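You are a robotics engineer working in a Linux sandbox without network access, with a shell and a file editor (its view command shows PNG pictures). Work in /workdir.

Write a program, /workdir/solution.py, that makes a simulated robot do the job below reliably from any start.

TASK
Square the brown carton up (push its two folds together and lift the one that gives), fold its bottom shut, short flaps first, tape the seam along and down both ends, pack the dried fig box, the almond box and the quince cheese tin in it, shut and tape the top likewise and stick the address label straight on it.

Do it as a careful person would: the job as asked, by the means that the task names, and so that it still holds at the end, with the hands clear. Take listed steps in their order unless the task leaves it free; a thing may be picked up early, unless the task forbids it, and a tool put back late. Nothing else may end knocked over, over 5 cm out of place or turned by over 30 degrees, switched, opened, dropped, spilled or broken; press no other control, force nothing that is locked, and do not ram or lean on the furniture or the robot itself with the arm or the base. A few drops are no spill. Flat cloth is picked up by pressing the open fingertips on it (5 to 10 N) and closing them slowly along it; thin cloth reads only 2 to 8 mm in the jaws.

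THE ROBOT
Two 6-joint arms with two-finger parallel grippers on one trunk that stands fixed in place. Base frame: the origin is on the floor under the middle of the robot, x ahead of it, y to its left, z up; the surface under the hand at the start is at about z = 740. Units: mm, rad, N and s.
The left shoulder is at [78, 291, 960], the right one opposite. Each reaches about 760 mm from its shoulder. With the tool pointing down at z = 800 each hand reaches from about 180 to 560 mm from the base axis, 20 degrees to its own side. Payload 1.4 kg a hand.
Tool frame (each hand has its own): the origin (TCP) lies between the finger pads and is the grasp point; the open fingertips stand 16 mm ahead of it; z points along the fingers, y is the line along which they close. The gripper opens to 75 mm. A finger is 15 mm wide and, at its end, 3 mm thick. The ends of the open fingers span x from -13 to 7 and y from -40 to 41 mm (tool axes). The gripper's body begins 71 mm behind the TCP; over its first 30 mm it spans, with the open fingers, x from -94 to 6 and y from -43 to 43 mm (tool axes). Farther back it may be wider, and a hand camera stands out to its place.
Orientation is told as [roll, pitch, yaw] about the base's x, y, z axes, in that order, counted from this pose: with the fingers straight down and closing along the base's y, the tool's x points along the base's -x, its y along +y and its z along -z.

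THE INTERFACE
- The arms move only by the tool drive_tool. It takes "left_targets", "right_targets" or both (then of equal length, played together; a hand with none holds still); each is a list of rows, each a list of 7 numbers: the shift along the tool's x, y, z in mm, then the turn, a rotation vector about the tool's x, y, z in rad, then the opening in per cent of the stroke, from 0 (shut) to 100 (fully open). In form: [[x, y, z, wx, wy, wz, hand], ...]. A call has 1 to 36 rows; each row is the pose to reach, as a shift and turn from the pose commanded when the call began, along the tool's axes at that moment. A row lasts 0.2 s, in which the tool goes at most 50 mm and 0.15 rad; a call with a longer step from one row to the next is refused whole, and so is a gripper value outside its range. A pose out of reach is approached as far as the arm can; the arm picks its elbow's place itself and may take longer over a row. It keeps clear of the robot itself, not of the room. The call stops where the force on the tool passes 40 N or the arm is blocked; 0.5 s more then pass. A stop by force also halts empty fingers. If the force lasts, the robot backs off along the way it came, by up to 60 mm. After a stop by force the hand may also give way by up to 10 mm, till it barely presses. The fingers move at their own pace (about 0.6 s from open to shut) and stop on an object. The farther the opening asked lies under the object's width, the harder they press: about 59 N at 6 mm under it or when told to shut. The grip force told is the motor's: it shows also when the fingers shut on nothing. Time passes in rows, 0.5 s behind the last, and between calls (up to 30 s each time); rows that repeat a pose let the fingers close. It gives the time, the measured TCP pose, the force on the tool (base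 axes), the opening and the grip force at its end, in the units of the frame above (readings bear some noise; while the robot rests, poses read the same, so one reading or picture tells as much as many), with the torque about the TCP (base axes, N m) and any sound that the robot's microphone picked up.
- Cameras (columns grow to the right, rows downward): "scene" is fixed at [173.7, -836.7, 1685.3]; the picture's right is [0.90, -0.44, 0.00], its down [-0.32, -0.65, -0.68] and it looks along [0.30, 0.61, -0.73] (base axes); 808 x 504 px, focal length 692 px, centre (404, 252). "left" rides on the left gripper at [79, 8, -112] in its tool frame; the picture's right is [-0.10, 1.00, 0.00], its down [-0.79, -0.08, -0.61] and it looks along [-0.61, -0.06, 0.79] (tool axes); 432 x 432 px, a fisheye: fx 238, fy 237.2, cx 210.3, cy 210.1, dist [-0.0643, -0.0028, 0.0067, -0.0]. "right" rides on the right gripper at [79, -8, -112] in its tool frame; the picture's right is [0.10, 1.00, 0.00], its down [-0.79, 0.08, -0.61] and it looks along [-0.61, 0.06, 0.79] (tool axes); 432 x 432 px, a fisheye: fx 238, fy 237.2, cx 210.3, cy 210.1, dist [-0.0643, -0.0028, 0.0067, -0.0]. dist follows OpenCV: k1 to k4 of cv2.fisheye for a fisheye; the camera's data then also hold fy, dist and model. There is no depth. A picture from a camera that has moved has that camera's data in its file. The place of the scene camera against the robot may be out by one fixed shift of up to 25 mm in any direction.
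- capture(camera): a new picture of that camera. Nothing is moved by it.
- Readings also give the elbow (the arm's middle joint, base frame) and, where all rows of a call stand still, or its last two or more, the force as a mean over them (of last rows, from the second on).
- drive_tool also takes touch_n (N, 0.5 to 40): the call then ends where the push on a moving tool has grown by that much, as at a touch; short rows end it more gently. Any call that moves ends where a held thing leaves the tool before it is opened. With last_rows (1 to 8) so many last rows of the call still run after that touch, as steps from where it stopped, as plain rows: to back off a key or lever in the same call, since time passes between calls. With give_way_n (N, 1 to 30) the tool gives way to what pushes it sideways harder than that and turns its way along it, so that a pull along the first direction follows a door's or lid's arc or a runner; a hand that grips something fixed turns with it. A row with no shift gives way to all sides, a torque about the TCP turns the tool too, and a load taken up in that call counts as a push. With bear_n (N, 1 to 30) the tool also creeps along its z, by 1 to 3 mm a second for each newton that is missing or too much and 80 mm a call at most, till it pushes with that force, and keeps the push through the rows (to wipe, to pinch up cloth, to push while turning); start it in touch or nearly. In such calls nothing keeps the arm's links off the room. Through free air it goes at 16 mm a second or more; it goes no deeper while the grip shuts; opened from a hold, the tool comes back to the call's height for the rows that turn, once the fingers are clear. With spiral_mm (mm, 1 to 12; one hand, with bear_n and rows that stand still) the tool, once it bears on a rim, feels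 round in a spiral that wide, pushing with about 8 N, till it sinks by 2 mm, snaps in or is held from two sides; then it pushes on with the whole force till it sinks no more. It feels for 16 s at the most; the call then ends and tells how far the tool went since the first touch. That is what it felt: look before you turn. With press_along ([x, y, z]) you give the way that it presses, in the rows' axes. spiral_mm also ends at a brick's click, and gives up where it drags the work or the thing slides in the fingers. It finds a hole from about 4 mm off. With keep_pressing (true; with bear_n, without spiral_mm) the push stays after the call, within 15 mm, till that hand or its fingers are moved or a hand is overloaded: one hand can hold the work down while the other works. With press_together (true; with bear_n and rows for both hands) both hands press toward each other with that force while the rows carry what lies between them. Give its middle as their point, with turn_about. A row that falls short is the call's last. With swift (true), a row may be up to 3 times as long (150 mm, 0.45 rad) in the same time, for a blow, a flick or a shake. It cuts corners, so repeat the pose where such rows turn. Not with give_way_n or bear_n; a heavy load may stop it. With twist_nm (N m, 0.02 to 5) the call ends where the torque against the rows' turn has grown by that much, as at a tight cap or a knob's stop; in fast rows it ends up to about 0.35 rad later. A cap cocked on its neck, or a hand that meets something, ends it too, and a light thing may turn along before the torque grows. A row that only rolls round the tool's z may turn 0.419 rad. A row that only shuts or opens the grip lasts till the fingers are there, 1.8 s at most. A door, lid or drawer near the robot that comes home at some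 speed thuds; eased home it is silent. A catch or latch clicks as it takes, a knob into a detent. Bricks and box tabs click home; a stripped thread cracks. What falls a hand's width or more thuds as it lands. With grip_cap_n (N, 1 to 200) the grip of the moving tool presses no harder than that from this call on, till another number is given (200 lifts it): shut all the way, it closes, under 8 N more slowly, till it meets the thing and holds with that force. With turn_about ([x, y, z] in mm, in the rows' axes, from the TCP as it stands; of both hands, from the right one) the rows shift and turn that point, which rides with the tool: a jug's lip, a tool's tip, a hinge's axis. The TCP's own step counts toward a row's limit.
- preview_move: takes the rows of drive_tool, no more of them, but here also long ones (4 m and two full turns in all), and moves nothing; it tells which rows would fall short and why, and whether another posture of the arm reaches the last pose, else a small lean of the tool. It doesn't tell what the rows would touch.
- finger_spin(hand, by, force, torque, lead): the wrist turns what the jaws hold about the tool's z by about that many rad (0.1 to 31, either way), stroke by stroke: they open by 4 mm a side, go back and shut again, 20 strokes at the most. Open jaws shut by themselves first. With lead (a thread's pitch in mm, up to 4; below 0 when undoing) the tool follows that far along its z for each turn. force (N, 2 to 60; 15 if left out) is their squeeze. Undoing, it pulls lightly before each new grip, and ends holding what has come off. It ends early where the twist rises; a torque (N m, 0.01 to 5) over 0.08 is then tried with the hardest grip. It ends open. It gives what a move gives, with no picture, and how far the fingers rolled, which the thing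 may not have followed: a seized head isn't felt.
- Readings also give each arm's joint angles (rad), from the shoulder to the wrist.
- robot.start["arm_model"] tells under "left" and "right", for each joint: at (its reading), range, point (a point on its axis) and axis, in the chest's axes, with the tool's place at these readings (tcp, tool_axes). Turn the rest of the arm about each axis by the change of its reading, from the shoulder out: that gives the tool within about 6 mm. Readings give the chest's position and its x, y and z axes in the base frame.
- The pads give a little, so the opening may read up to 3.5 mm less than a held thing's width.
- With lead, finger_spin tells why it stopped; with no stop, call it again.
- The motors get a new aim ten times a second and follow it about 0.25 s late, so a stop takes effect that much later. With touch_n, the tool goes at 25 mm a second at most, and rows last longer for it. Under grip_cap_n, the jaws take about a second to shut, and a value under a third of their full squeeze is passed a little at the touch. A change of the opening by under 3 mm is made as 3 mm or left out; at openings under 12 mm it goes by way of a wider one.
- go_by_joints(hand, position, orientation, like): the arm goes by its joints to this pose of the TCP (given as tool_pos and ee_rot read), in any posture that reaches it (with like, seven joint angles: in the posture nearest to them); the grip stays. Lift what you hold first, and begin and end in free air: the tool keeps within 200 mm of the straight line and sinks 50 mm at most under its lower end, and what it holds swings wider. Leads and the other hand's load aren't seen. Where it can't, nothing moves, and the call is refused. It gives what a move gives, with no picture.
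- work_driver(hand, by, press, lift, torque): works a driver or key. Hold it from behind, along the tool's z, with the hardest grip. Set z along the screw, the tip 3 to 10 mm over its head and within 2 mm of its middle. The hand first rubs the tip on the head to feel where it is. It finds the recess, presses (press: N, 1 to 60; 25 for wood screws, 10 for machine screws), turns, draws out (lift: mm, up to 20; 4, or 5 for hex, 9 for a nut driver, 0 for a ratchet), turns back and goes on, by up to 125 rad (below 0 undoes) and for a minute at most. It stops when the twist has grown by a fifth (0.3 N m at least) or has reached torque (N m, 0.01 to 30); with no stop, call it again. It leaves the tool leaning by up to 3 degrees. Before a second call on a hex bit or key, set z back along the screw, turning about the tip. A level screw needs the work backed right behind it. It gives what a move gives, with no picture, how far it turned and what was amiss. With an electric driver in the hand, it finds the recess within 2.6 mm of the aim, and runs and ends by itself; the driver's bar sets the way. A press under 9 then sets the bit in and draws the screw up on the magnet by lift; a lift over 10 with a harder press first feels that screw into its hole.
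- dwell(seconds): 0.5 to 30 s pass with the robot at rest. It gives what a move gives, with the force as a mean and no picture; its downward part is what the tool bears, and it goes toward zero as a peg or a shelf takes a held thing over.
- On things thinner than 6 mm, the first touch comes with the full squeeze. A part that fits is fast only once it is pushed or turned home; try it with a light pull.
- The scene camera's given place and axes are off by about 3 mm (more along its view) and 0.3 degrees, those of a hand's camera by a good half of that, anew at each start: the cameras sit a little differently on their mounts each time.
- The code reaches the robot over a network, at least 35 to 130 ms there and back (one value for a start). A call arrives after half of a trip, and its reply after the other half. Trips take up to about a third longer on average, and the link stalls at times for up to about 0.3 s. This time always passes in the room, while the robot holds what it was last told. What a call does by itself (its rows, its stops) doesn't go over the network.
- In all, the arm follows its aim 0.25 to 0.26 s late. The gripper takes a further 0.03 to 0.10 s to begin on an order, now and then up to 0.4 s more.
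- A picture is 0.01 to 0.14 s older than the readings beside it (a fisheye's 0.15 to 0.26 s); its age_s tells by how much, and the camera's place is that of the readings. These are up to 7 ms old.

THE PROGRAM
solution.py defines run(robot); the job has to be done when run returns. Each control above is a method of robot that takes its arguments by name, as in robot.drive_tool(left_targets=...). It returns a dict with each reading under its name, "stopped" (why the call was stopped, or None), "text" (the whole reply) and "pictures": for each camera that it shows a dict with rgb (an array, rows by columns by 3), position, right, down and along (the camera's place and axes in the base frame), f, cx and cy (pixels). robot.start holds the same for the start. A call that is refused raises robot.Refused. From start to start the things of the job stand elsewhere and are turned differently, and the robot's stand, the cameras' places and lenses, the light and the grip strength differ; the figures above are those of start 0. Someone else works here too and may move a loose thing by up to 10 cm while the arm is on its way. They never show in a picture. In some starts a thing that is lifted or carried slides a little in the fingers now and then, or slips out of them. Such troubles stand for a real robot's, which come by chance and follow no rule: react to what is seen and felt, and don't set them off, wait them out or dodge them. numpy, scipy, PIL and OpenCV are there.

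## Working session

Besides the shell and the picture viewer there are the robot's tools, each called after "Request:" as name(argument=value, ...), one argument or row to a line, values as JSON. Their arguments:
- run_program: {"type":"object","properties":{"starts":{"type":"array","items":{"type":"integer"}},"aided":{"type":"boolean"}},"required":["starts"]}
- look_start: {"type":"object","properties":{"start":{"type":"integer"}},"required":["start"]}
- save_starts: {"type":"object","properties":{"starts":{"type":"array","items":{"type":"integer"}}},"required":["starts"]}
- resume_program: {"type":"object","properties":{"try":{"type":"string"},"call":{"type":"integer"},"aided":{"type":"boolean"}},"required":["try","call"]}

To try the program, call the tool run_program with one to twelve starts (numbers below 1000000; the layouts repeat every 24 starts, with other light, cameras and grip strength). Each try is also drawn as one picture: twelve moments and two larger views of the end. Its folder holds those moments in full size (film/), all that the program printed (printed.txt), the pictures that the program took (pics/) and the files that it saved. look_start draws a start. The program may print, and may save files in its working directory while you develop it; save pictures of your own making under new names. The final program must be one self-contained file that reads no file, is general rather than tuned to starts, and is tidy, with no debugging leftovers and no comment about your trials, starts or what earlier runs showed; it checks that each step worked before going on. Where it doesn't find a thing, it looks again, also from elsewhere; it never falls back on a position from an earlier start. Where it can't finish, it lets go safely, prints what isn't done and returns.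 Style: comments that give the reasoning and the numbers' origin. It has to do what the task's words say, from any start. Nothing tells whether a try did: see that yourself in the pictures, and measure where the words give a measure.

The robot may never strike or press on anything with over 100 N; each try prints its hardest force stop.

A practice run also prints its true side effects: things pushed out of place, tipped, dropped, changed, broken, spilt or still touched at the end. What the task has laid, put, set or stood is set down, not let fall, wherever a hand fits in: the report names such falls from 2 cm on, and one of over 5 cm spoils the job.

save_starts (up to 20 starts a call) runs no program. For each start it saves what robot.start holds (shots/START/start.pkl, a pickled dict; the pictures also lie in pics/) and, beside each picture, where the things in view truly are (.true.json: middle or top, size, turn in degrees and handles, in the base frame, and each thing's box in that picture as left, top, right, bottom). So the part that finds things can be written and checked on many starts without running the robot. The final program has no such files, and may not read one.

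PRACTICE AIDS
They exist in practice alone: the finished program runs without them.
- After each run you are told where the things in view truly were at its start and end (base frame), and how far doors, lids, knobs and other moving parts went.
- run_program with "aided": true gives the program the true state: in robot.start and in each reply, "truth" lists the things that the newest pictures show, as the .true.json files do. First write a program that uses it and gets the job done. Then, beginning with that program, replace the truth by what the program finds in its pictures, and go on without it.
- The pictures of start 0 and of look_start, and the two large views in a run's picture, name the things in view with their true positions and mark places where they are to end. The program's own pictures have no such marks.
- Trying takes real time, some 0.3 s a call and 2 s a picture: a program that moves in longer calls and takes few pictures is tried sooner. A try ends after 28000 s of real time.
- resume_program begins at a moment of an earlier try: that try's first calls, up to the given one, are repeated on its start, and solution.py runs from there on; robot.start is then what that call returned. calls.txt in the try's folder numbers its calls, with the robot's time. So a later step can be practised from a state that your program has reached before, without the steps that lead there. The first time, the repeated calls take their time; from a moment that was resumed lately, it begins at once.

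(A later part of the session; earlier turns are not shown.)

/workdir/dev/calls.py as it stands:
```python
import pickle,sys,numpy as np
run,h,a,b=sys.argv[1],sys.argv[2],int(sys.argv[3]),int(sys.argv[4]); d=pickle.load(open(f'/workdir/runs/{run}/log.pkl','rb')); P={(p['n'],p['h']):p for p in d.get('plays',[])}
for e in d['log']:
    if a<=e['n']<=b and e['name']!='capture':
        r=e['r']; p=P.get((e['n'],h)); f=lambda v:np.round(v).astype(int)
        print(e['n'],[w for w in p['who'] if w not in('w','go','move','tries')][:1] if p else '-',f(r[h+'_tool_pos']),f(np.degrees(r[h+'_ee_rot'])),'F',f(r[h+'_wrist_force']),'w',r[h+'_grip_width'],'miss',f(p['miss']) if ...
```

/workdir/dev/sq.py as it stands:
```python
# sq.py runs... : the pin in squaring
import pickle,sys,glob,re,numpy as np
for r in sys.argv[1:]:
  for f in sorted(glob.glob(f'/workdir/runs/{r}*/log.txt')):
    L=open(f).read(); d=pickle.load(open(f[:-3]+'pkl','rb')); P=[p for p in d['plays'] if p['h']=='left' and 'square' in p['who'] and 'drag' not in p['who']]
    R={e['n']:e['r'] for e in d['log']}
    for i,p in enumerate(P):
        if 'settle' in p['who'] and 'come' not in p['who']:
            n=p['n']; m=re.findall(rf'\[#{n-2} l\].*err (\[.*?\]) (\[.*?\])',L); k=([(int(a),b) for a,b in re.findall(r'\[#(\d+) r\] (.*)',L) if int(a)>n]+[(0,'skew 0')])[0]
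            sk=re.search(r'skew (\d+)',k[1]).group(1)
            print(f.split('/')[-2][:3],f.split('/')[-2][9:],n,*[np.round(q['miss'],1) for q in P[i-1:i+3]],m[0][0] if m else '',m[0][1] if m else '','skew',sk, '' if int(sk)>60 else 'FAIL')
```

```bash
cd /workdir && cat src/g_start.py
```

```text
# ---------------------------------------------------------------- making room

# The carton is worked on in the middle, where both hands reach; nothing loose stays here.
WORK_ZONE = Box((480, -75, TABLE), np.eye(3), (400, 490, 400))
FIXED = ('label', 'leaflet', 'gun')       # what is not set aside for the carton; the gun is parked before


def outline(boxes):
    return np.vstack([box_shape([box])[0][::3] for box in boxes])


def crowding(points, boxes, room):
    """0 if the points keep this far off all boxes, 1 if they touch one, and more if they lie in it."""
    return max(0.0, 1 - min(box.distance(points).min() for box in boxes) / room)


def overhang(rig, points, margin):
    return max(0.0, 1 + rig.table.distance(points).max() / margin)


def grip_on(size, pitch, off, tilt=0.0):
    """The hand's pose in the frame of a box or tin: across its width, with the tips 16 mm below its top."""
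    R = Rx(tilt) @ axes(vec(np.sin(pitch), 0, -np.cos(pitch)), X)
    return vec(off, 0, size[2] / 2 - 16) - R @ TIP, R


def on_thing(thing, grip, above=0.0, gap=None):
    return to(thing.p + thing.R @ grip[0] + Z * above, thing.R @ grip[1], gap)


def down_to(thing, grip):
    return [on_thing(thing, grip, 70), on_thing(thing, grip)]


def carry(rig, hand, name, grip):
    """Tells the arm what it holds: its width, its weight, and balls that cover it."""
    arm, inside = rig.arm[hand], lambda p: (p - grip[0]) @ grip[1]
    if name == 'gun':
        balls, arm.width, arm.load, arm.spot = GUN_BALLS, HANDLE_WIDTH, (4.3, inside(vec(0, -15, 0))), inside(ROLLER)
    else:
        x, y, r = GOODS[name] / 2
        balls = np.array([(a, b, 0, r + 2) for a in np.linspace(r - x, x - r, 4) for b in (r - y, y - r)])
        arm.width, arm.load = 2 * y, (1.5, inside(NOTHING))
    arm.holding, arm.grip, arm.held = name, grip, np.c_[inside(balls[:, :3]), balls[:, 3]]


def measure_grip(rig, hand):
    """Sees how the held thing lies in the hand now: between flat jaws it can slide two ways and pivot."""
    arm = rig.arm[hand]
    name, (place, turn) = arm.holding, arm.grip
    rig.check_grip(hand, name)
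    colour = 'brown' if name in ('gun', 'tin') else KINDS[name].colour        # in the hand's shade, yellow looks brown
    shape = ROLL if name == 'gun' else KINDS[name].shape
    picture = snap(rig, hand, True)
    p, R = arm.pose(picture.reading + arm.offset)

    def seen(x):
        own = R @ rot(vec(0, x[3], 0)) @ turn.T
        return placed(shape, p + R @ x[:3] - own @ place, own)

    fits = [refine(picture, colour, seen, (slide, 0, 0, 0), (6, 1.5, 3, 0.08), 12) for slide in (0, -12, 12, -24, 24)]
    fit = max(fits, key=lambda fit: fit.score)
    if fit.share > 0.7 and fit.matched > 9:
        turn = turn @ rot(vec(0, -fit.x[3], 0))
        carry(rig, hand, name, (place - turn @ fit.x[:3], turn))


def has_slid(arm, grip):
    """Whether the held thing lies more than 12 mm or 14 degrees off this grip."""
    return arm.holding and (norm(arm.grip[0] - grip[0]) > 12 or norm(rotvec(arm.grip[1] @ grip[1].T)) > 14 * DEG)


def opening_for(name):
    return 50 if name == 'gun' else OPEN


def take(rig, hand, name, grip):
    """Lifts a thing off the table. The card boxes and the tin get half the grip that the gun needs."""
    rig.rest(OTHER[hand])
    rig.come(hand, on_thing(rig.things[name], grip, 70, opening_for(name)))
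    thing = find(rig, hand, name)
    rig.move(hand, on_thing(thing, grip, 45), on_thing(thing, grip), speed=12, hold=1)
    rig.grip(hand, 0, 200 if name == 'gun' else 30)
    carry(rig, hand, name, grip)
    try:
        rig.check_grip(hand, name)
    except Retry:
        rig.arm[hand].empty()
        rig.grip(hand, opening_for(name))
        rig.move(hand, on_thing(thing, grip, 70), speed=12)
        raise
    rig.homes.setdefault(name, thing)
    rig.move(hand, on_thing(thing, grip, 40), speed=10, hold=1)
    rig.check_grip(hand, name)


def put(rig, hand, thing):
    """Sets the held thing down where `thing` says. The arm takes off its weight before the fingers open."""
    rig.come(hand, on_thing(thing, rig.arm[hand].grip, 40))
    measure_grip(rig, hand)
    grip = rig.arm[hand].grip
    rig.move(hand, on_thing(thing, grip, 25), on_thing(thing, grip, 1), speed=7)
    rig.arm[hand].empty()
    rig.move(hand, to(), hold=1)
    rig.grip(hand, opening_for(thing.name))
    rig.things[thing.name] = thing
    rig.move(hand, on_thing(thing, grip, 70), speed=20)


def put_back(rig, hand):
    """Empties a hand that trouble has left holding something."""
    if rig.arm[hand].holding in rig.things:
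        put(rig, hand, rig.things[rig.arm[hand].holding])


def both_ends(thing):
    """A box looks the same from both ends, a tin from all sides."""
    return [thing.at(thing.p, thing.yaw + turn * DEG) for turn in range(0, 360, 20 if thing.name == 'tin' else 180)]


def pull_out(rig, name):
    """Slides one of the goods away from what hems it in, under the shut fingertips."""
    hand, thing, others = OWNER[name], rig.things[name], rig.room([name])
    points, top = outline([thing]), thing.p + Z * GOODS[name][2] / 2
    by = min((level(a * DEG) * far for a, far in product(range(0, 360, 15), (30, 50, 70, 90))),
             key=lambda by: sum(crowding(points + by * t, others, 45 * t) for t in (0.3, 0.6, 1))
             + overhang(rig, points + by, 15) + norm(by) / 300)

    def ways(R):
        stages = [(0, 50, None), (0, 8, None), (0, 0, None), (0, -1, -6 * Z), (1, -1, -6 * Z + 2.5 * unit(by)), (1, 0, NOTHING), (1, 50, None)]
        return [tip_at(top + by * t + Z * height, R, TIP_END, 0, push) for t, height, push in stages]

    options = [(np.hypot(a, b) / 100, rot(vec(a, b, 0) * DEG) @ Rz(roll * DEG) @ DOWN)
               for a, b, roll in product((0, -10, 10, -20, 20), (0, -10, 10, -20, 20), range(-180, 180, 30))]
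    rig.arm[hand].spot = TIP_END
    R, = rig.choose(hand, options, ways, others, 0, room=12, other=False)[1]
    rig.rest(OTHER[hand])
    rig.come(hand, ways(R)[0])
    top += (find(rig, hand, name).p - thing.p) * (1, 1, 0)
    rig.move(hand, *ways(R)[1:], speed=6, hold=1)
    rig.things[name] = thing.at(thing.p + by, thing.yaw)
    rig.things[name] = search(rig, hand, name, thing.p + by)


def easiest_grip(rig, name):
    """The grip on one of the goods that leaves the hand most room, 3 mm at least. It is not lifted from under the label."""
    for _ in range(3):
        options = [(abs(pitch) / 150 + abs(off) / 200 + abs(tilt) / 40, thing, grip_on(GOODS[name], pitch * DEG, off, tilt * DEG))
                   for thing, pitch, off, tilt in product(both_ends(rig.things[name]), (0, -15, 15, -30), (0, -20, 20), (0, -10, 10))
                   if name != 'tin' or not (off or tilt)]
        share, (rig.things[name], grip) = rig.choose(OWNER[name], options, down_to, rig.room([name]), OPEN, other=False)
        if share > 3 / 8 and not crowding(outline([rig.things[name]]), [rig.things['label']], 5):
            return grip
        pull_out(rig, name)
    raise GiveUp(f'the hand has no room to take the {name}')


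@persistent
def set_aside(rig, name, keep_out):
    """Moves one of the goods, unless it lies outside these boxes and so that the hand can take it for packing."""
    hand, packing = OWNER[name], packing_grip(name)
    put_back(rig, hand)
    others, now = rig.room([name]), rig.things[name]
    fixed = [box for key, box in rig.things.items() if key != name]

    def cost(thing):
        points = outline([thing])
        return crowding(points, keep_out, 20) + crowding(points, fixed, 45) / 2 + overhang(rig, points, 15)

    if cost(now) < 0.3 and rig.choose(hand, [(0, t) for t in both_ends(now)], lambda t: down_to(t, packing), others, OPEN,
                                      other=False)[0] > 0.7:
        return
    grip, options = easiest_grip(rig, name), []
    for x, y, turn in product(range(290, 541, 25), range(210, 621, 25), (-60, -30, 0, 30, 60)):
        p = vec(x, y * SIDE[hand], KINDS[name].height)
        thing = now.at(p, heading(mount(hand) - p) + turn * DEG)
        options.append((cost(thing) + norm(p - now.p) / 3000 + abs(turn) / 1000, thing))
    place, = rig.choose(hand, options, lambda t: down_to(t, packing) + down_to(t, grip), others, OPEN, other=False)[1]
    take(rig, hand, name, grip)
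    put(rig, hand, place)


# ---------------------------------------------------------------- squaring the carton up

def flat_room(c):
    """The room that squaring takes: the carton flat, and with its left wall rising and leaning over."""
    return [box for skew in (FLAT, SQUARE, 135 * DEG) for box in c.raised(skew).boxes()]


def flat_place(rig):
    """Where the flat carton is squared: its flaps' edge on the table, in reach of both hands, off the fixed things."""
    fixed = [rig.things[name] for name in FIXED]
    points = outline(flat_room(lying_flat((0, 0), 0)))[::2]

    def cost(x, y):
        moved = points + vec(x, y, 0)
        return (crowding(moved, fixed, 30) + overhang(rig, moved[moved[:, 2] < TABLE + 5], 12)
                + np.hypot(x - 470, y + 120) / 400)

    return vec(*min(product(range(450, 511, 10), range(-200, -79, 10)), key=lambda xy: cost(*xy))), 0.0


def sliding_way(rig, place):
    """The carton's middle and yaw on its way to a place, by a bend that keeps it off the fixed things.

    It only turns with the hand while it slides by some 4 mm a degree, so a way that is too short gets loops.
    """
    c, fixed = rig.carton, [STAND] + [rig.things[name] for name in FIXED]
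    rim = (outline(c.boxes())[::2] - c.p) @ Rz(c.yaw)
    shift, turn, radius = vec(*place[0] - c.p[:2], 0), wrap(place[1] - c.yaw), 24
    loops = max(int(np.ceil((4.2 * abs(turn) / DEG - norm(shift) - 15) / (2 * np.pi * radius))), 0)

    def poses(bend):
        return [(c.p + shift * t + bend * np.sin(np.pi * t) + radius * (level(2 * np.pi * loops * t) - X), c.yaw + turn * t)
                for t in np.linspace(0, 1, 7 + 10 * loops)]

    def cost(bend):
        return norm(bend) / 200 + 7 * np.mean([crowding(p + rim @ Rz(yaw).T, fixed, 20) for p, yaw in poses(bend)])

    return poses(min((vec(x, y, 0) for x, y in product((0, -20, -40, -60), (0, -30, 30))), key=cost))


@persistent
def drag(rig, place):
    """Slides the flat or shut carton with one open hand on it: the tips grip three times as well as the table does."""
    def ways(spot, roll, lean, *stages):
        R = Rz(roll) @ DOWN @ Ry(-lean)
        return [tip_at(p + Rz(yaw) @ spot + Z * height, Rz(yaw) @ R, TIP, OPEN, push) for (p, yaw), height, push in stages]

    flat = rig.carton.skew < 30 * DEG
    spots = ([vec(x, y, BOARD + SHORT / 2 * np.sin(FLAT)) for x, y in product((0, -45, 45), (-25, -75))] if flat else
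             [vec(0, y, LID) for y in (-25, 25)])
    # The carton stays some 4 degrees behind the hand's turn.
    beyond = lambda: (place[0], place[1] + np.clip(wrap(place[1] - rig.carton.yaw), -4 * DEG, 4 * DEG))
    path = sliding_way(rig, beyond())
    options = [(norm(spot[:2] - (0, -25)) / 400 + lean / 100, spot, roll * DEG, lean * DEG)
               for spot, roll, lean in product(spots, range(-180, 180, 30), (0, 12, 24))]
    plan = lambda *o: ways(*o, (path[0], 60, None), (path[-1], 60, None), *[(pose, 0, -10 * Z) for pose in path[::2]])
    plans = {h: rig.choose(h, options, plan, list(rig.things.values()), OPEN, other=False) for h in HANDS}
    hand = 'right' if plans['right'][0] > plans['left'][0] - 0.2 else 'left'
    how = plans[hand][1]
    put_back(rig, hand)
    rig.rest(OTHER[hand])
    rig.come(hand, *ways(*how, (path[0], 60, None)))
    confirm(rig, hand)
    path = sliding_way(rig, beyond())
    rig.move(hand, *ways(*how, (path[0], 10, None)), speed=15)
    rig.move(hand, *ways(*how, (path[0], 0, None), (path[0], -1, -10 * Z)), speed=4)
    # The table's friction, 0.27 of the 13 N on it, is pushed for in advance: the soft wrist would trail by 15 mm.
    drags = [(b, -1, -10 * Z + 3 * (b[0] - a[0]) / max(norm(b[0] - a[0]), 8)) for a, b in zip(path, path[1:])]
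    rig.move(hand, *ways(*how, *drags), speed=8, turn=0.05, hold=1)
    rig.carton = rig.carton.moved(*place)
    rig.move(hand, *ways(*how, (path[-1], 0, NOTHING), (path[-1], 60, None)), speed=15, hold=1)
    look(rig, hand)


def stands_at(c, place, within):
    """Whether the carton is within so many mm of the place, and a quarter as many degrees."""
    return norm(c.p[:2] - place[0]) < within and abs(wrap(c.yaw - place[1])) < within * 0.25 * DEG


def slide(rig, place, within):
    for _ in range(6):
        if not stands_at(rig.carton, place, within):
            drag(rig, place)


@persistent
def square(rig, place):
    """Opens the flat carton. Its creases are too stiff for a push between the folds alone, so the left hand pins the
    lower layer while the right one lifts the fold that gives and pushes it toward the other.

    The walls spring back by 55 degrees, so they are taken to their stop at 135.
    """
    def frame():
        """Origin on the lower wall's inner face, at the fold that stays; x away, y left, z up."""
        c = rig.carton
        A = c.R @ Ry(SQUARE)
        return c.wall('near')[0] + A @ vec(0, LONG / 2, BOARD / 2), A

    # The long flap below stands out 3.5 mm beyond the short one on it. The shut tips' far corner goes onto that lip.
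    corner, heel = vec(-3, 2.5, 16), vec(-3, -14.5, 16)

    def pin(ahead, height, lean, push=None):
        p, A = frame()
        R = A @ axes(vec(np.sin(lean), 0, -np.cos(lean)), Y)
        return tip_at(p + A @ vec(ahead - RIM, -120, height), R, corner, 0, None if push is None else A @ push)

    def fold(angle, radius, out, push, lean, swing):
        """The fingers, 25 mm apart, take the fold between them and swing so that the camera passes the left hand."""
        (p, A), late = frame(), np.clip(angle / (60 * DEG) - 1, 0, 1)
        R = A @ Rz(20 * DEG * late + swing) @ Rx(lean) @ Rz(-25 * DEG * late) @ DOWN
        outward = vec(0, -np.cos(angle), np.sin(angle))
        return tip_at(p + A @ (vec(-110, -LONG, -out) + radius * outward), R, heel, 25, -push * A @ outward)

    if rig.carton.skew < 30 * DEG:
        slide(rig, place, 18)
    # While the fold lies low it would slip off the slanting finger, but for the push toward the other fold.
    first = rig.carton.skew - FLAT
    arc = [(a, 141 if a < 100 * DEG else 136, 3.5, np.interp(a / DEG, [20, 55], [3.5, 0]))
           for a in np.arange(first + 5 * DEG, 137 * DEG, 5 * DEG)]
    things = list(rig.things.values())
    rig.arm['left'].spot, rig.arm['right'].spot = corner, heel
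    lean, = rig.choose('left', [(abs(a - 40) / 50, a * DEG) for a in (30, 35, 40, 45)],
                       lambda a: [pin(0, 50, a), pin(0, 12, a, -14 * Z)], things, 0, room=5, other=False)[1]
    options = [(abs(a - 35) / 50 + abs(b) / 60, a * DEG, b * DEG) for a, b in product((25, 35, 45), range(-20, 21, 10))]
    how = rig.choose('right', options, lambda *o: [fold(first, 162, -8, 0, *o)] + [fold(*a, *o) for a in arc[2::4]],
                     things, 25, other=[pin(4, 0, lean, -14 * Z)])[1]
    rig.come('right', fold(first, 162, -70, 0, *how))
    confirm(rig, 'right')
    rig.move('right', fold(first, 162, -8, 0, *how), speed=12)
    seen = rig.carton
    rig.come('left', pin(-8, 40, lean))
    confirm(rig, 'left')
    # The tips come in level with the upper layer's edge and go 3 mm too far: they or the carton give way. They meet it
    # from 4 to 12 mm above the height at which they feel the table.
    rig.move('left', pin(-8, 5, lean), speed=8)
    rig.move('left', pin(-8, -1, lean), pin(-8, -1, lean, -7 * Z), speed=3, hold=1)
    table = rig.miss('left')[2] - 1
    table = table if abs(table) < 10 else -2       # past the table's edge, they go by the picture
    rig.move('left', pin(-8, table, lean, NOTHING), pin(-16, table + 8, lean), pin(-5, table + 8, lean), speed=4, hold=1)
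    rig.settle('left')
    rig.move('left', pin(6.5, table + 8, lean), speed=3, hold=1)
    rig.move('left', pin(5, table + 2, lean), pin(4, table + 1, lean, vec(2, 0, -14)), speed=2, hold=1)
    if rig.miss('left')[2] > 4.5:
        raise Retry('the left hand pins both layers of the carton')
    rig.carton = seen
    rig.move('right', fold(first, 158, 5.5, 0, *how), fold(first, 143, 5.5, 0, *how), fold(first, 141, 5, 3.5, *how), speed=3, hold=1)
    if rig.miss('right')[1] > 7:
        raise Retry('the carton slides from under the left hand')
    rig.move('right', *[fold(*a, *how) for a in arc[:7]], speed=4)
    rig.move('right', *[fold(*a, *how) for a in arc[6:]], speed=8, hold=2)
    rig.wait(30)              # a crease that is held bent springs back less
    rig.move('right', *[fold(a * DEG, 136, 3.5, 0, *how) for a in range(130, 80, -5)], speed=10)
    A = frame()[1]
    rig.shift('right', A @ vec(0, -15, 50), speed=12)
    rig.carton = seen.raised(80 * DEG)
    rig.move('left', to(push=NOTHING), to(rig.arm['left'].aim[0] + A @ vec(-8, 0, 55)), speed=12, hold=1)
    for hand in HANDS:
        rig.arm[hand].spot = TIP
    if look(rig, 'right').skew < 62 * DEG:
        raise Retry('the carton does not stay square')


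@persistent
def stand_up(rig, xy, yaw):
    """Lifts the lying carton by its upper long flap and stands it on its other end. The flap hardly bends."""
    goal = standing(xy, yaw, False).but(skew=rig.carton.skew)

    def ways(side, tilt, lean, off):
        # A level hand is too near the shoulder, so it comes slanting down and the carton tips up into the grip.
        c = rig.carton
        start, end = (flap_hold(k, 'far', side, -3 * DEG, lean, off) for k in (c, goal))
        R0 = flap_hold(c, 'far', side, -tilt, lean, off)[1]
        corners = (np.vstack([box.corners() for box in c.boxes()]) - start[0]) @ start[1]
        path = [to(start[0] + c.R[:, 2] * 48, R0, 50), to(start[0], R0), to(start[0] + 8 * Z, R0), to(start[0] + 58 * Z, R0)]
        for t in np.linspace(0, 1, 9)[1:]:
            p, R = start[0] + (end[0] - start[0]) * t, R0 @ rot(rotvec(R0.T @ end[1]) * t)
            path.append(to(vec(*p[:2], TABLE + 28 - (corners @ R[2]).min()), R))
        return path + [end, flap_hold(goal, 'far', side, 0, lean, off)]

    options = lambda hand: [(abs(tilt - 22) / 60 + abs(lean - 52) / 100 + abs(off - 40) / 300, SIDE[hand], tilt * DEG, lean * DEG, off)
                            for tilt, lean, off in product((20, 25, 30, 35), range(40, 77, 6), (10, 40, 70))]
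    plans = {h: rig.choose(h, options(h), ways, list(rig.things.values()), 50, other=False) for h in HANDS}
    hand = max(HANDS, key=lambda h: plans[h][0])
    how = plans[hand][1]
    rig.arm[hand].spot = NOTHING
    rig.rest(OTHER[hand])
    rig.come(hand, ways(*how)[0])
    confirm(rig, hand)
    path = ways(*how)
    rig.move(hand, path[1], speed=10)
    grip_flap(rig, hand, to(path[2][0], gap=0))
    rig.move(hand, *path[3:-2], speed=12, turn=0.08, hold=1)
    rig.carton = goal
    rig.move(hand, *path[-2:], speed=5, turn=0.06, hold=1)
    leave_flap(rig, hand)
    look(rig, hand)


def open_carton(rig):
    """Clears the middle of the table, brings the flat carton there, squares it up and stands it bottom up."""
    park_gun(rig)
    place = flat_place(rig)
    swept = [Box(p, Rz(yaw), (2 * RIM + 30, LONG + SHORT + 30, 200)) for p, yaw in sliding_way(rig, place)]
    fold = Box(vec(*place[0] - (110, 185), TABLE), np.eye(3), (120, 90, 200))       # where the right hand comes down
    for name in sorted(GOODS, key=lambda name: -rig.things['label'].distance(rig.things[name].p)):
        set_aside(rig, name, swept + [WORK_ZONE, fold])
    square(rig, place)
    stand_up(rig, *BOTTOM)
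```

```bash
cd /workdir && head -40 runs/087_start91/log.txt | cut -c1-200; sed -n 280,288p runs/087_start91/calls.txt | cut -c1-250; python3 dev/calls.py 087_start91 right 280 286
```

```text
survey  t=0 #0
   gauge [-13.  -2.  -0.] carton carton@[457 -51] -18 table x>290 y -680..610 fig@[409 209]-16 almond@[375 417]70 tin@[ 379 -242]0 label@[561 277]-14 gun@[ 570 -359]24 leaflet@[715 -35]9
== mark survey call 47 t=74 cpu 6
park_gun  t=74 #47
   choose r 1.00 (([-95 -28  -6] R))
   choose r 1.00 (gun@[ 418 -586]35)
  take right gun ([-95 -28  -6] R) t=74 #47
     [#51] gun@[ 570 -361]25 err [-2.2 -2.8 -0.5] -0.0
  put right gun@[ 418 -586]35 t=89 #54
set_aside tin .. t=99 #61
   choose r 1.00 (tin@[ 379 -242]80 ([ 1  0 22] R))
   choose r 1.00 (tin@[ 340 -410]159)
  take right tin ([ 1  0 22] R) t=99 #61
     [#65] tin@[ 380 -242]80 err [ 0.4  1.1 -0.4] -0.0
  put right tin@[ 340 -410]159 t=112 #68
set_aside almond .. t=122 #75
   choose l 1.00 (almond@[375 417]250)
set_aside fig .. t=122 #75
   choose l 1.00 (fig@[409 209]164 ([ 5  0 17] R))
   choose l 1.00 (fig@[365 235]168)
  take left fig ([ 5  0 17] R) t=122 #75
     [#79] fig@[411 208]-15 err [ 5.3 -1.5 -0.6] -0.6
  put left fig@[365 235]168 t=133 #82
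square ([ 470 -120] 0d) t=140 #89
  drag ([ 470 -120] 0d) t=140 #89
     choose l 1.00 ([-45 -25   6] -60d 24d)
     choose r 1.00 ([  0 -25   6] -60d 0d)
     [#93 r] c=[458 -50 745] yaw -17.6 skew 2 tilt 90 UP n0 l0 f0 r0 m125 s0.99 | err [ 1  1 -1] [ 0.4 -0.2 -0.1] sk-0 0 0 0 0
     choose r 1.00 (0d 0d -45d 1)
     [#100 r] c=[ 464 -114  747] yaw -0.6 skew 2 tilt 90 UP n0 l0 f0 r0 m166 s0.87 | err [-3 -1  1] [ 0.   0.3 -0.1] sk-0 -0 0 0 -0
   choose l 1.00 (40d)
   choose r 1.00 (35d 0d)
     [#103 r] c=[ 463 -114  746] yaw -0.8 skew 2 tilt 90 UP n0 l0 f0 r0 m120 s0.94 | err [-4 -1  0] [-0.1  0.4 -0.3] sk-0 -0 0 0 -0
     [#107 l] c=[ 467 -115  746] yaw -0.8 skew 2 tilt 90 UP n0 l0 f0 r0 m160 s0.87 | err [ 0 -2  0] [-0.1 -0.1 -0.3] sk0 -0 0 0 -0
   choose r 1.00 (0d 0d 0d 1)
     [#124 r] c=[468 -39 817] yaw -0.5 skew 88 tilt 90 UP n-0 l0 f-0 r0 m182 s0.74 | err [-2  0 -1] [-0.   0.1  0.2] sk-1 0 0 -2 -1
stand_up [452 -94] 5d t=251 #124
   choose l 0.96 (1 25d 58d 40)
   choose r -125.00 (-1 20d 52d 40)
     [#129 l] c=[469 -39 821] yaw -0.4 skew 89 tilt 90 UP n1 l-0 f-0 r1 m92 s0.73 | err [-1 -1  2] [0.1 0.3 0.3] sk-1 1 -0 -2 -1
280 643.5 s capture
281 645.7 s drive_tool
282 647.2 s drive_tool
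283 649.0 s drive_tool
284 651.2 s drive_tool
285 652.0 s go_by_joints
286 656.2 s drive_tool
287 657.3 s dwell
288 657.4 s capture
281 ['take'] [ 382 -671  767] [   3   -5 -150] F [ 0 -1  1] w 50.0 miss [-1  0  1] 
282 - [ 381 -669  764] [   2   -5 -150] F [-2  2  2] w 21.8 miss  
283 ['take'] [ 384 -671  804] [   3   -4 -151] F [ 1  0 -6] w 21.8 miss [ 2 -2 -2] 
284 - [ 477 -612  867] [  24   -4 -122] F [ 0  0 -1] w 0.0 miss  
285 - [ 483 -612  872] [  25   -3 -122] F [ 0  0 -3] w 0.0 miss  
286 ['travel'] [ 370 -279 1016] [ 30  68 -85] F [ 1 -3  0] w 75.0 miss [-2  0  0] 
```

```bash
cd /workdir && dev/L 087_start78 'mark tfold' 170 | head -120; sed -n 1,50p runs/087_start78/log.txt | cut -c1-180 | grep -A12 'square'
```

```text
== mark tfold call 653 t=1456 cpu 45
tape ([461 -110] 4d) t=1456 #653
 take right gun ([-80 -28 -6] R) t=1456 #653
 [#658] gun@[416 -583]33 err [6.8 -0.3 -0. ] 0.3
 hold_shut t=1481 #663
 [#666 l] c=[457 -107 796] yaw 4.1 skew 93 UP n46 l95 f41 r95 m177 s0.72 | err [0 -5 -1] [-0.3 -0.2 -0.2] sk1 1 -1 0 3
 lay_tape . t=1494 #672
 hold_beside (([435 165 915] R . [0 1 -5]) ([433 196 902] R . [0 0 0]) ([433 183 847] R . [0 -4 0]) ([432 209 847] R . [0 0 0])) t=1542 #689
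 choose l 0.66 (-10 -7d -30d 0d)
 >> #701 t=1564 heard : snap, rip
 tear_off . t=1568 #703
 >> #709 t=1586 heard : snap
put right gun@[416 -583]33 t=1596 #712
taped t=1605 #719
 [#722 r] c=[459 -106 797] yaw 3.3 skew 93 UP n90 l90 f90 r90 m144 s0.63 | err [1 -2 0] [0.4 0.1 -0.5] sk1 -0 -6 -0 -2
 [#722 r] NO FIT | true c=[456 -108 797] yaw 3.7 skew 93 UP n90 l96 f90 r92
tape ([461 -110] 4d) t=1641 #736
 take right gun ([-80 -28 -6] R) t=1641 #736
 [#742] gun@[414 -581]33 err [6.5 -1. 0.3] 0.3
 hold_shut t=1668 #747
 [#750 l] c=[458 -108 796] yaw 3.7 skew 93 UP n90 l90 f90 r90 m147 s0.76 | err [0 -4 -1] [-0.4 -0.3 -0. ] sk1 -0 -6 -0 -2
 lay_tape . t=1681 #755
 hold_beside (([439 165 915] R . [0 1 -5]) ([437 197 903] R . [0 0 0]) ([437 184 848] R . [0 -4 0]) ([436 210 848] R . [0 0 0])) t=1728 #772
 choose l 0.61 (-10 -7d -30d 0d)
 >> #783 t=1750 heard : snap, rip
 tear_off . t=1753 #785
 >> #791 t=1771 heard : snap
put right gun@[414 -581]33 t=1782 #794
taped t=1791 #801
 [#804 r] c=[460 -108 797] yaw 2.7 skew 93 UP n90 l90 f90 r90 m146 s0.64 | err [1 -2 0] [0.3 0.2 -0.7] sk1 -0 -5 -0 -2
 [#804 r] NO FIT | true c=[456 -110 797] yaw 3.5 skew 93 UP n90 l95 f90 r92
tape ([461 -110] 4d) t=1827 #818
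 take right gun ([-80 -28 -6] R) t=1827 #818
 [#824] gun@[413 -578]33 err [5.7 -0.5 0.2] 0.4
 hold_shut t=1854 #829
 [#832 l] c=[459 -111 797] yaw 3.2 skew 93 UP n90 l90 f90 r90 m140 s0.74 | err [0 -4 0] [-0.6 -0.3 -0.2] sk1 -0 -5 -0 -2
 lay_tape . t=1866 #837
 hold_beside (([442 164 915] R . [0 1 -5]) ([440 195 903] R . [0 0 0]) ([441 182 848] R . [0 -4 0]) ([439 208 848] R . [0 0 0])) t=1914 #854
 choose l 0.54 (-10 -7d -30d 0d)
 >> #865 t=1936 heard : snap, rip
 tear_off . t=1939 #867
 >> #873 t=1957 heard : snap
put right gun@[413 -578]33 t=1968 #876
taped t=1977 #883
 [#886 r] c=[461 -111 797] yaw 2.3 skew 93 UP n90 l90 f90 r90 m147 s0.64 | err [1 -2 0] [0.3 0.2 -0.7] sk1 -0 -5 -0 -2
 [#886 r] c=[462 -110 796] yaw 2.6 skew 93 UP n54 l90 f51 r90 m148 s0.53 | err [3 0 -1] [0.4 0. -0.3] sk0 -36 -5 -40 -2
tape ([461 -110] 4d) t=2013 #900
 take right gun ([-80 -28 -6] R) t=2013 #900
 [#906] gun@[412 -576]34 err [6.2 -0.3 0.2] 0.6
 hold_shut t=2039 #911
 [#914 l] c=[460 -114 797] yaw 2.9 skew 93 UP n90 l90 f90 r90 m143 s0.77 | err [0 -4 -1] [-0.3 -0.1 -0.1] sk1 -0 -5 -0 -2
 lay_tape . t=2052 #919
 hold_beside (([444 161 915] R . [0 1 -5]) ([443 192 902] R . [0 0 0]) ([443 179 847] R . [0 -4 0]) ([442 205 847] R . [0 0 0])) t=2101 #937
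 choose l 0.44 (5 -7d -24d 0d)
 >> #948 t=2122 heard : snap, rip
 tear_off . t=2126 #950
 >> #956 t=2144 heard : snap
put right gun@[412 -576]34 t=2154 #959
taped t=2164 #966
 [#969 r] c=[461 -113 797] yaw 2.1 skew 93 UP n90 l90 f90 r90 m149 s0.65 | err [1 -2 0] [0.4 0.2 -0.6] sk1 -0 -5 -0 -2
 [#969 r] NO FIT | true c=[457 -114 797] yaw 2.7 skew 93 UP n90 l95 f90 r92
Stopped: the tape does not stick.
== mark ttape call 985 t=2207 cpu 64
return_gun t=2207 #985
 take right gun ([-95 -28 -6] R) t=2207 #985
 [#988] gun@[410 -575]34 err [5.5 -2.4 0.1] -0.3
 put right gun@[555 -446]10 t=2216 #991
 [#999] gun@[555 -446]10 err [2.2 -3.8 -0.1] 0.2
== mark label call 999 t=2225 cpu 64
== mark done call 1000 t=2228 cpu 64
Not done: tape the top; stick the label on
END t=2228 calls 1000 cpu 64
square ([ 470 -160] 0d) t=155 #90
  drag ([ 470 -160] 0d) t=155 #90
     choose l -125.00 ([  0 -25   6] -180d 0d)
     choose r 1.00 ([  0 -25   6] -90d 0d)
     [#94 r] c=[ 493 -125  746] yaw 0.4 skew 2 tilt 90 UP n0 l0 f0 r0 m120 s1.00 | err [1 2 0] [0.2 0.1 0.4] sk0 0 ? 0 0
     choose r 1.00 (0d 0d 0d 1)
     [#101 r] c=[ 471 -162  747] yaw -0.1 skew 2 tilt 90 UP n0 l0 f0 r0 m150 s0.89 | err [ 1 -3  1] [ 0.2  0.2 -0.2] sk0 -0 0 0 0
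   choose l 1.00 (40d)
   choose r 1.00 (35d 0d)
     [#104 r] c=[ 470 -160  747] yaw -0.0 skew 2 tilt 90 UP n0 l0 f0 r0 m117 s0.92 | err [ 0 -1  0] [ 0.2  0.3 -0.1] sk0 -0 0 0 0
     [#108 l] c=[ 470 -161  746] yaw 0.5 skew 2 tilt 90 UP n0 l0 f0 r0 m180 s0.93 | err [ 0 -3  0] [-0.6 -0.5  0.4] sk0 -0 0 0 0
   >> #110 t=192 left hand out of reach, approached as far as the arm can : row 5 (row 5: the arm would meet the robot's body; short by 4.0 mm and 0.017 rad)
  !!RETRY row 5 (row 5: the arm would meet the robot's body; short by 4.0 mm and 0.017 rad)
```

```bash
cd /workdir && cat dev/tc.py; python3 dev/tc.py 087; python3 dev/sq.py 087
```

```text
# tc.py run : coverage seen in each `taped`
exec(open('/workdir/dev/vis.py').read())
ims=[]
spots = [(t, 0) for t in range(-90, 91, 10)] + [(end * END, -z) for end in (-1, 1) for z in range(15, 36, 5)]
for f in sorted(glob.glob(f'/workdir/runs/{sys.argv[1]}*/log.txt')):
    run=f.split('/')[-2]; d=load(run); L=open(f).read()
    for n in map(int,re.findall(r'^taped .*#(\d+)',L,re.M)):
        P=[p for p in d['pics'] if n<p['n']<=n+20]; nxt=[int(x) for x in re.findall(r'^(?:tape |== mark \w+ call |tumble ).*?#?(\d+)(?: t=.*)?$',L,re.M)]
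        stop=min([x for x in nxt if x>n] or [n+20]); P=[p for p in P if p['n']<=stop][1:]
        cov=np.zeros((2,len(spots)),bool); row=[]
        for p,end in zip(P,(-1,1,0)):
            pic=picture(p); c=refit(pic,Carton(**p['prior'])).carton; middle,S=seam(c)
            points = middle + np.array(spots) @ S[::2]
            orange = cv2.GaussianBlur(pic.redness + pic.yellowness, (0, 0), 1.2)
            at = lambda off: orange[pic.pixels(pic.project(points + off * S[1]))]
            facing = np.array([z == 0 or t * end > 0 for t, z in spots]) & pic.shows(points)
            now=np.array([facing & (at(off) > (at(52) + at(-52)) / 2 + 0.25) for off in (-8, 8)]); cov|=now
            im=pic.data['rgb'].copy()
            for k,off in enumerate((-8,8)):
                for u,ok,fa in zip(pic.project(points+off*S[1]),now[k],facing):
                    if fa and not ok: cv2.circle(im,(int(u[0]),int(u[1])),1,(255,0,0),-1)
            cv2.putText(im,f'{run[9:]} #{p["n"]}',(4,18),0,.6,(255,255,0),2); row.append(im[20:300])
        txt=lambda r:''.join('#' if x else '.' for x in r)
        print(run[9:],n,len(P),*[txt(r[19:24][::-1])+'|'+txt(r[:19])+'|'+txt(r[24:]) for r in cov])
        if not cov.all() and row: ims+=row[:2]
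if ims: sheet(ims[:16],4)
75 404 2 #####|###################|##### #####|###################|#####
75 736 0 .....|...................|..... .....|...................|.....
75 806 2 #####|###################|##### #####|###################|#####
78 390 2 #####|###################|##### #####|###################|#####
78 719 3 #####|#################..|##### #####|#################..|#####
78 801 3 #####|##################.|##### #####|#################..|#####
78 883 3 #####|#################..|##### #####|#################..|#####
78 966 3 #####|#################..|##### #####|#################..|#####
82 330 2 #####|###################|##### #####|###################|#####
82 673 2 #####|###################|##### #####|###################|#####
83 364 2 #####|###################|##### #####|###################|#####
83 697 2 #####|###################|##### #####|###################|#####
84 367 2 #####|###################|##### #####|###################|#####
84 710 2 #####|###################|##### #####|###################|#####
89 367 2 #####|###################|##### #####|###################|#####
89 695 2 #####|###################|##### #####|###################|#####
90 361 2 #####|###################|##### #####|###################|#####
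90 705 3 #####|###################|##### ...##|###################|#####
92 376 2 #####|###################|##### #####|###################|#####
92 711 2 #####|###################|##### #####|###################|#####
93 357 2 #####|###################|##### #####|###################|#####
93 698 2 #####|###################|##### #####|###################|#####
94 340 2 #####|###################|##### #####|###################|#####
94 680 2 #####|###################|##### #####|###################|#####
95 352 2 #####|###################|##### #####|###################|#####
95 677 2 #####|###################|##### #####|###################|#####
087 75 160 [ 1.9  1.1 -0.6] [ 2.2 -1.1 -0.8] [-1.1 -0.2  0.2] [ 1.5 -0.4  1. ]   skew 87 
087 78 147 [ 1.3  0.3 -1.8] [ 0.8 -0.3 -2.2] [-2.4  2.  -2. ] [-0.6  1.1 -0.3]   skew 86 
087 82 112 [ 2.6 -1.  -1.4] [ 1.7 -1.4 -1.3] [-0.6  1.1 -0.2] [-0.6 -0.8  0.5]   skew 88 
087 83 128 [ 1.5 -1.4  1.7] [ 1.9 -3.3  2. ] [-1.5  2.  -1.4] [-0.6  0.8  0.3]   skew 87 
087 84 124 [-0.5  1.3 -3.3] [ 0.2  0.4 -2.5] [-2.   1.9 -1.3] [0.  1.1 0.5]   skew 88 
087 89 124 [ 5.6  1.3 -2.2] [ 3.2 -0.5 -0.7] [-0.7 -2.8 -0.1] [ 0.5 -4.7  0.7]   skew 88 
087 90 111 [ 1.6  0.3 -0.4] [ 1.3 -0.6  0.2] [ 1.1 -3.   2.3] [ 0.9 -2.8  0.4]   skew 90 
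087 91 111 [ 2.5 -1.1 -1.9] [ 1.5 -1.8 -2.3] [-0.9  0.8 -1.2] [-0.2 -0.8  0.3]   skew 88 
087 92 137 [ 0.2  3.9 -3.7] [ 1.2 -0.7 -0.6] [-1.5  0.5 -0.1] [-0.3 -1.  -0. ]   skew 88 
087 93 109 [ 1.7  3.5 -2.5] [ 1.2  1.6 -1.7] [-0.7 -0.5  1.7] [ 0.4 -0.2  1.4]   skew 88 
087 94 114 [ 3.2  1.1 -3.2] [ 2.2  0.6 -3.6] [-2.9  1.9 -2.8] [-1.2  1.8 -0.4]   skew 87 
087 95 121 [ 2.3  2.  -1.6] [ 1.4  1.5 -2.2] [-3.3  3.2 -1.7] [-1.8  2.1 -0.2]   skew 88 
```

View /workdir/v/s.png

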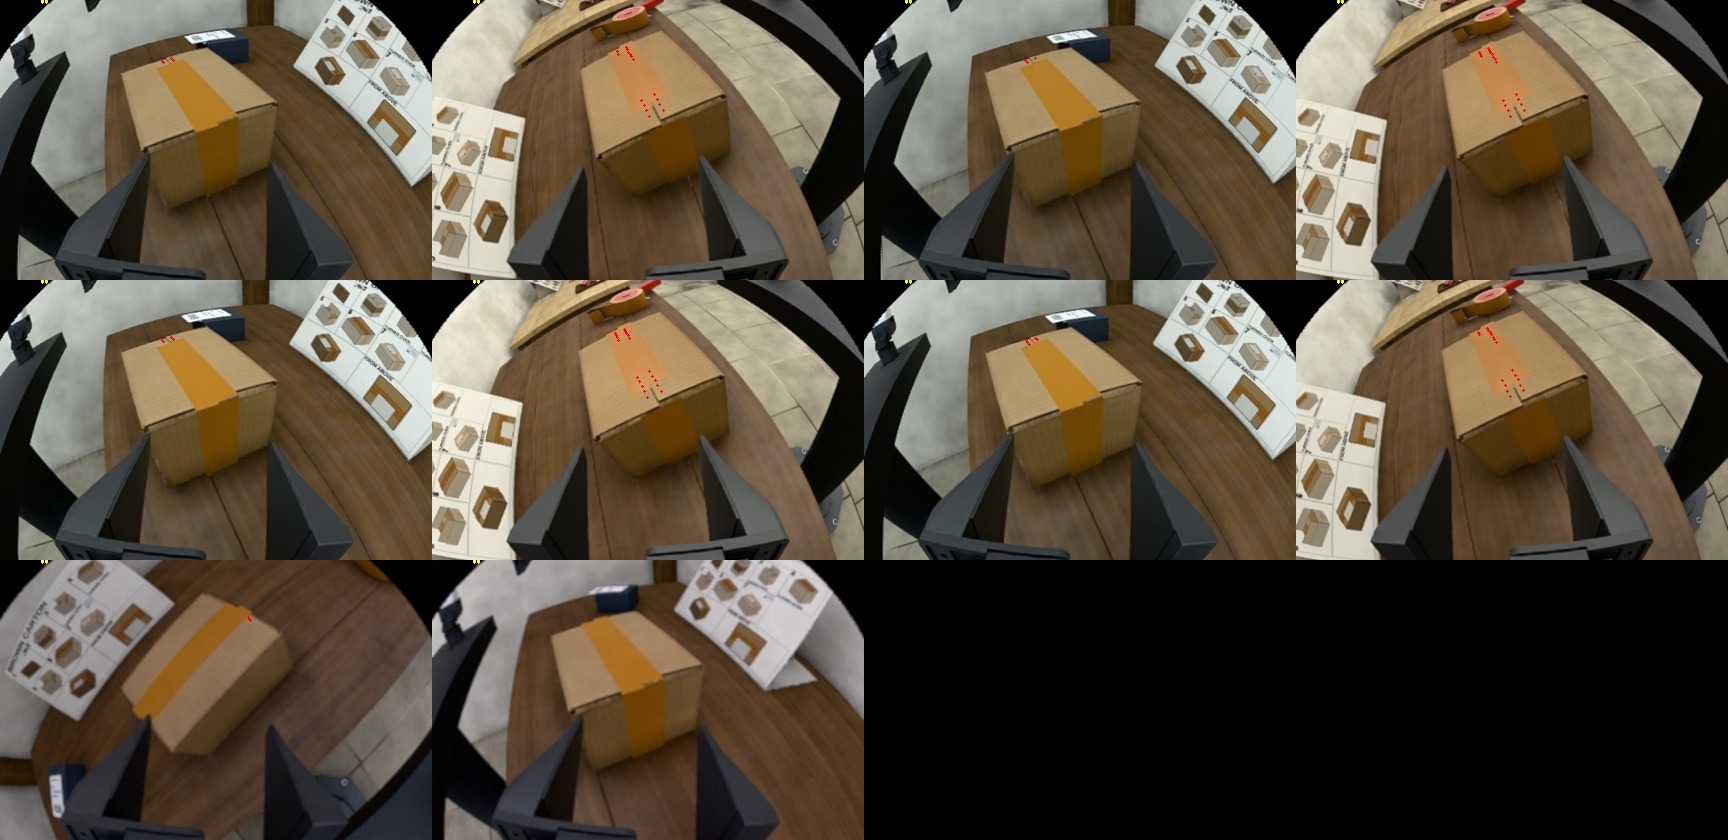

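```bash
cd /workdir && dev/L 087_start78 'square' 170 | sed -n 12,50p;  dev/L 087_start75 'mark tfold' 170 | head -40; grep -n -i 'force' runs/087_start75/log.txt | head
```

```text
 [#126 l] c=[469 -161 747] yaw 0.1 skew 2 UP n0 l0 f0 r0 m171 s0.90 | err [-1 -2 1] [-0.7 -0.3 0.1] sk0 -0 0 0 0
 >> #128 t=224 left hand out of reach, approached as far as the arm can : row 5 (row 5: the arm would meet the robot's body; short by 8.0 mm and 0.017 rad)
 !!RETRY row 5 (row 5: the arm would meet the robot's body; short by 8.0 mm and 0.017 rad)
 [#135 l] c=[471 -160 747] yaw 0.2 skew 2 UP n0 l0 f0 r0 m175 s0.93 | err [1 -2 1] [-0.3 -0.4 0.2] sk0 -0 0 0 0
 [#138 r] c=[470 -160 746] yaw 0.2 skew 2 UP n0 l0 f0 r0 m112 s0.87 | err [0 -1 0] [0.1 0.2 0.1] sk-0 -0 0 0 0
 [#143 l] c=[470 -162 746] yaw 0.5 skew 2 UP n0 l0 f0 r0 m170 s0.90 | err [0 -3 0] [-0.5 -0.4 0.5] sk0 -0 0 0 0
 [#160 r] c=[473 -89 819] yaw 0.1 skew 86 UP n-0 l0 f1 r2 m212 s0.84 | err [1 -2 0] [-0.1 0.3 0.1] sk-1 -0 0 -0 0
stand_up [452 -94] 5d t=329 #160
 [#165 l] c=[471 -92 818] yaw 0.6 skew 86 UP n1 l0 f2 r2 m95 s0.91 | err [-1 -5 0] [-0.1 0.3 0.5] sk-1 1 0 1 1
 [#176 l] c=[456 -84 870] yaw 6.0 skew 83 UP n-0 l-0 f-5 r1 m203 s0.74 | err [3 -4 -2] [-0.1 -0.4 -0. ] sk0 -0 -0 -1 -0
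== mark open call 176 t=366 cpu 13
crease right right t=366 #176
 [#180 r] c=[457 -80 870] yaw 6.0 skew 83 UP n0 l-0 f-4 r1 m162 s0.78 | err [3 0 -1] [0. 0. -0.1] sk1 0 -0 -1 -0
 [#193 r] c=[461 -80 872] yaw 4.2 skew 86 UP n1 l1 f-9 r48 m260 s0.84 | err [1 -2 1] [0.5 0.3 0.7] sk-0 1 1 -3 -0
 [#198 r] c=[462 -78 870] yaw 4.2 skew 86 UP n-0 l1 f-7 r50 m242 s0.88 | err [2 0 -1] [0.2 0.1 0.7] sk-0 -0 1 -1 2
 => right 49 (true 49)
overbend right right t=414 #198
 choose r 0.72 (12d -40 0d)
 [#202 r] c=[462 -77 871] yaw 3.7 skew 86 UP n0 l0 f-8 r50 m174 s0.78 | err [2 1 0] [-0.2 -0. 0.2] sk0 0 0 -1 1
 STOP #204 stopped in row 5 (right hand): the held thing left the tool; the commanded pose is now the measured one
 [#212 r] c=[463 -77 871] yaw 5.0 skew 88 UP n0 l-1 f-9 r99 m246 s0.76 | err [3 0 0] [0.4 -0.1 -0.2] sk0 0 -1 -3 -0
 [#217 r] c=[461 -77 870] yaw 5.6 skew 87 UP n0 l0 f-8 r104 m235 s0.90 | err [2 0 -1] [-0. 0.1 0.4] sk0 0 0 -2 5
 => right 99 (true 99)
 choose r 0.06 (near -1 40d)
 [#223 l] c=[461 -81 871] yaw 5.2 skew 88 UP n0 l-0 f-8 r95 m92 s0.70 | err [1 -4 0] [-0.1 -0.4 0. ] sk0 0 -0 -2 -4
 [#233 l] c=[451 -92 870] yaw 5.2 skew 88 UP n1 l-1 f-8 r94 m210 s0.81 | err [1 -3 -1] [-0.3 -0.5 0.1] sk0 1 -1 -2 2
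crease left left t=503 #233
 [#237 l] c=[451 -92 870] yaw 5.2 skew 88 UP n1 l-2 f-7 r94 m229 s0.86 | err [1 -3 -1] [-0.1 0.1 0.1] sk-0 0 -2 -1 2
 [#250 l] c=[451 -91 871] yaw 5.3 skew 87 UP n-1 l48 f-8 r96 m237 s0.84 | err [2 -2 -1] [-0.3 -0.1 0.3] sk-1 -1 -3 -2 3
 [#255 l] c=[451 -90 871] yaw 5.8 skew 88 UP n0 l52 f-9 r94 m219 s0.85 | err [2 -1 -1] [-0.3 -0.2 0.8] sk-0 0 1 -2 2
 => left 51 (true 51)
overbend left left t=548 #255
 [#259 l] c=[451 -91 871] yaw 5.1 skew 88 UP n-0 l51 f-8 r94 m180 s0.83 | err [2 -3 -1] [-0.3 0. 0.1] sk-0 -0 0 -2 2
 STOP #261 stopped in row 6 (left hand): the held thing left the tool; the commanded pose is now the measured one
 [#268 l] c=[450 -90 870] yaw 3.5 skew 87 UP n-1 l93 f-9 r94 m209 s0.73 | err [2 -3 -1] [-0.3 0. 0.1] sk-0 -1 -1 -3 2
 [#273 l] c=[450 -89 871] yaw 4.4 skew 87 UP n1 l93 f-8 r94 m214 s0.90 | err [2 -2 0] [-0.3 -0.1 1. ] sk-0 0 -0 -2 2
 => left 93 (true 93)
bend_long far t=605 #273
 choose l 0.67 (1 80d 85 70d)
== mark tfold call 670 t=1535 cpu 50
tape ([461 -110] 4d) t=1535 #670
 take right gun ([-80 -28 -6] R) t=1535 #670
 [#675] gun@[430 -571]32 err [3.6 -3.5 0.6] -0.8
 hold_shut t=1560 #680
 [#683 l] c=[459 -109 797] yaw 3.0 skew 93 UP n47 l94 f41 r94 m169 s0.69 | err [3 -6 0] [0. 0.1 -0.6] sk0 1 -2 -0 1
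 lay_tape . t=1574 #689
 hold_beside (([442 165 916] R . [0 1 -5]) ([441 196 903] R . [0 0 0]) ([442 183 848] R . [0 -4 0]) ([440 209 848] R . [0 0 0])) t=1623 #707
 choose l 0.50 (-10 0d -30d 0d)
 tear_off . t=1650 #720
 choose r 0.75 (([347 -516 954] R . .))
put right gun@[430 -571]32 t=1679 #729
taped t=1688 #736
 [#739 r] NO FIT | true c=[443 -107 797] yaw 2.1 skew 92 UP n53 l96 f47 r92
 [#739 r] c=[462 -109 797] yaw 1.5 skew 93 UP n54 l96 f50 r94 m189 s0.67 | err [3 -3 0] [-0.1 0.7 -0.6] sk0 0 0 3 2
tape ([461 -110] 4d) t=1694 #739
 choose r 0.98 (([-80 -28 -6] R))
 choose r 0.98 (([-80 -28 -6] R))
 take right gun ([-80 -28 -6] R) t=1694 #739
 [#743] gun@[441 -576]30 err [1.5 -3.8 0.4] 0.9
 hold_shut t=1717 #748
 [#751 l] c=[462 -111 798] yaw 2.0 skew 93 UP n54 l95 f48 r94 m179 s0.74 | err [4 -5 1] [-0. 0.4 -0.1] sk0 1 -1 1 2
 lay_tape . t=1731 #757
 hold_beside (([453 162 917] R . [0 1 -5]) ([451 193 904] R . [0 0 0]) ([452 180 849] R . [0 -4 0]) ([451 206 849] R . [0 0 0])) t=1780 #776
 choose l 0.51 (-10 0d -30d 0d)
 tear_off . t=1807 #790
 >> #796 t=1825 heard : snap
 choose r 0.85 (([347 -513 952] R . .))
put right gun@[441 -576]30 t=1836 #799
taped t=1846 #806
 [#809 r] c=[462 -112 796] yaw 1.0 skew 93 UP n90 l90 f90 r90 m142 s0.62 | err [3 -3 -2] [0. 0.2 -0.5] sk0 -0 -6 -0 -2
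 [#809 r] c=[463 -112 797] yaw 1.1 skew 92 UP n52 l95 f50 r94 m146 s0.52 | err [4 -3 0] [0. 0.3 -0.5] sk-0 -38 -1 -40 2
 choose l 0.88 (0d 0d 0d 1)
== mark ttape call 818 t=1870 cpu 59
lay_label t=1870 #818
 [#823] label@[501 229]31 err [-0.5 -1.1 0. ] 0.2
 choose l 0.64 (15d 0d 1)
 choose r 0.91 (0d 0d -180d 1)
 [#836 r] c=[462 -108 797] yaw 1.3 skew 93 UP n90 l90 f90 r90 m69 s0.83 | err [2 1 -1] [0.1 -0. -0.3] sk0 -0 -6 -0 -2
 [#837] label (array([1.8, 6.2, -1.2]), -0.5) true (array([-2.4, -31.8, 52.3]), -0.6)
10:   STOP #60 stopped in row 1 (right hand): the force on the tool passed its limit at 40 N (the readings are from after the
```

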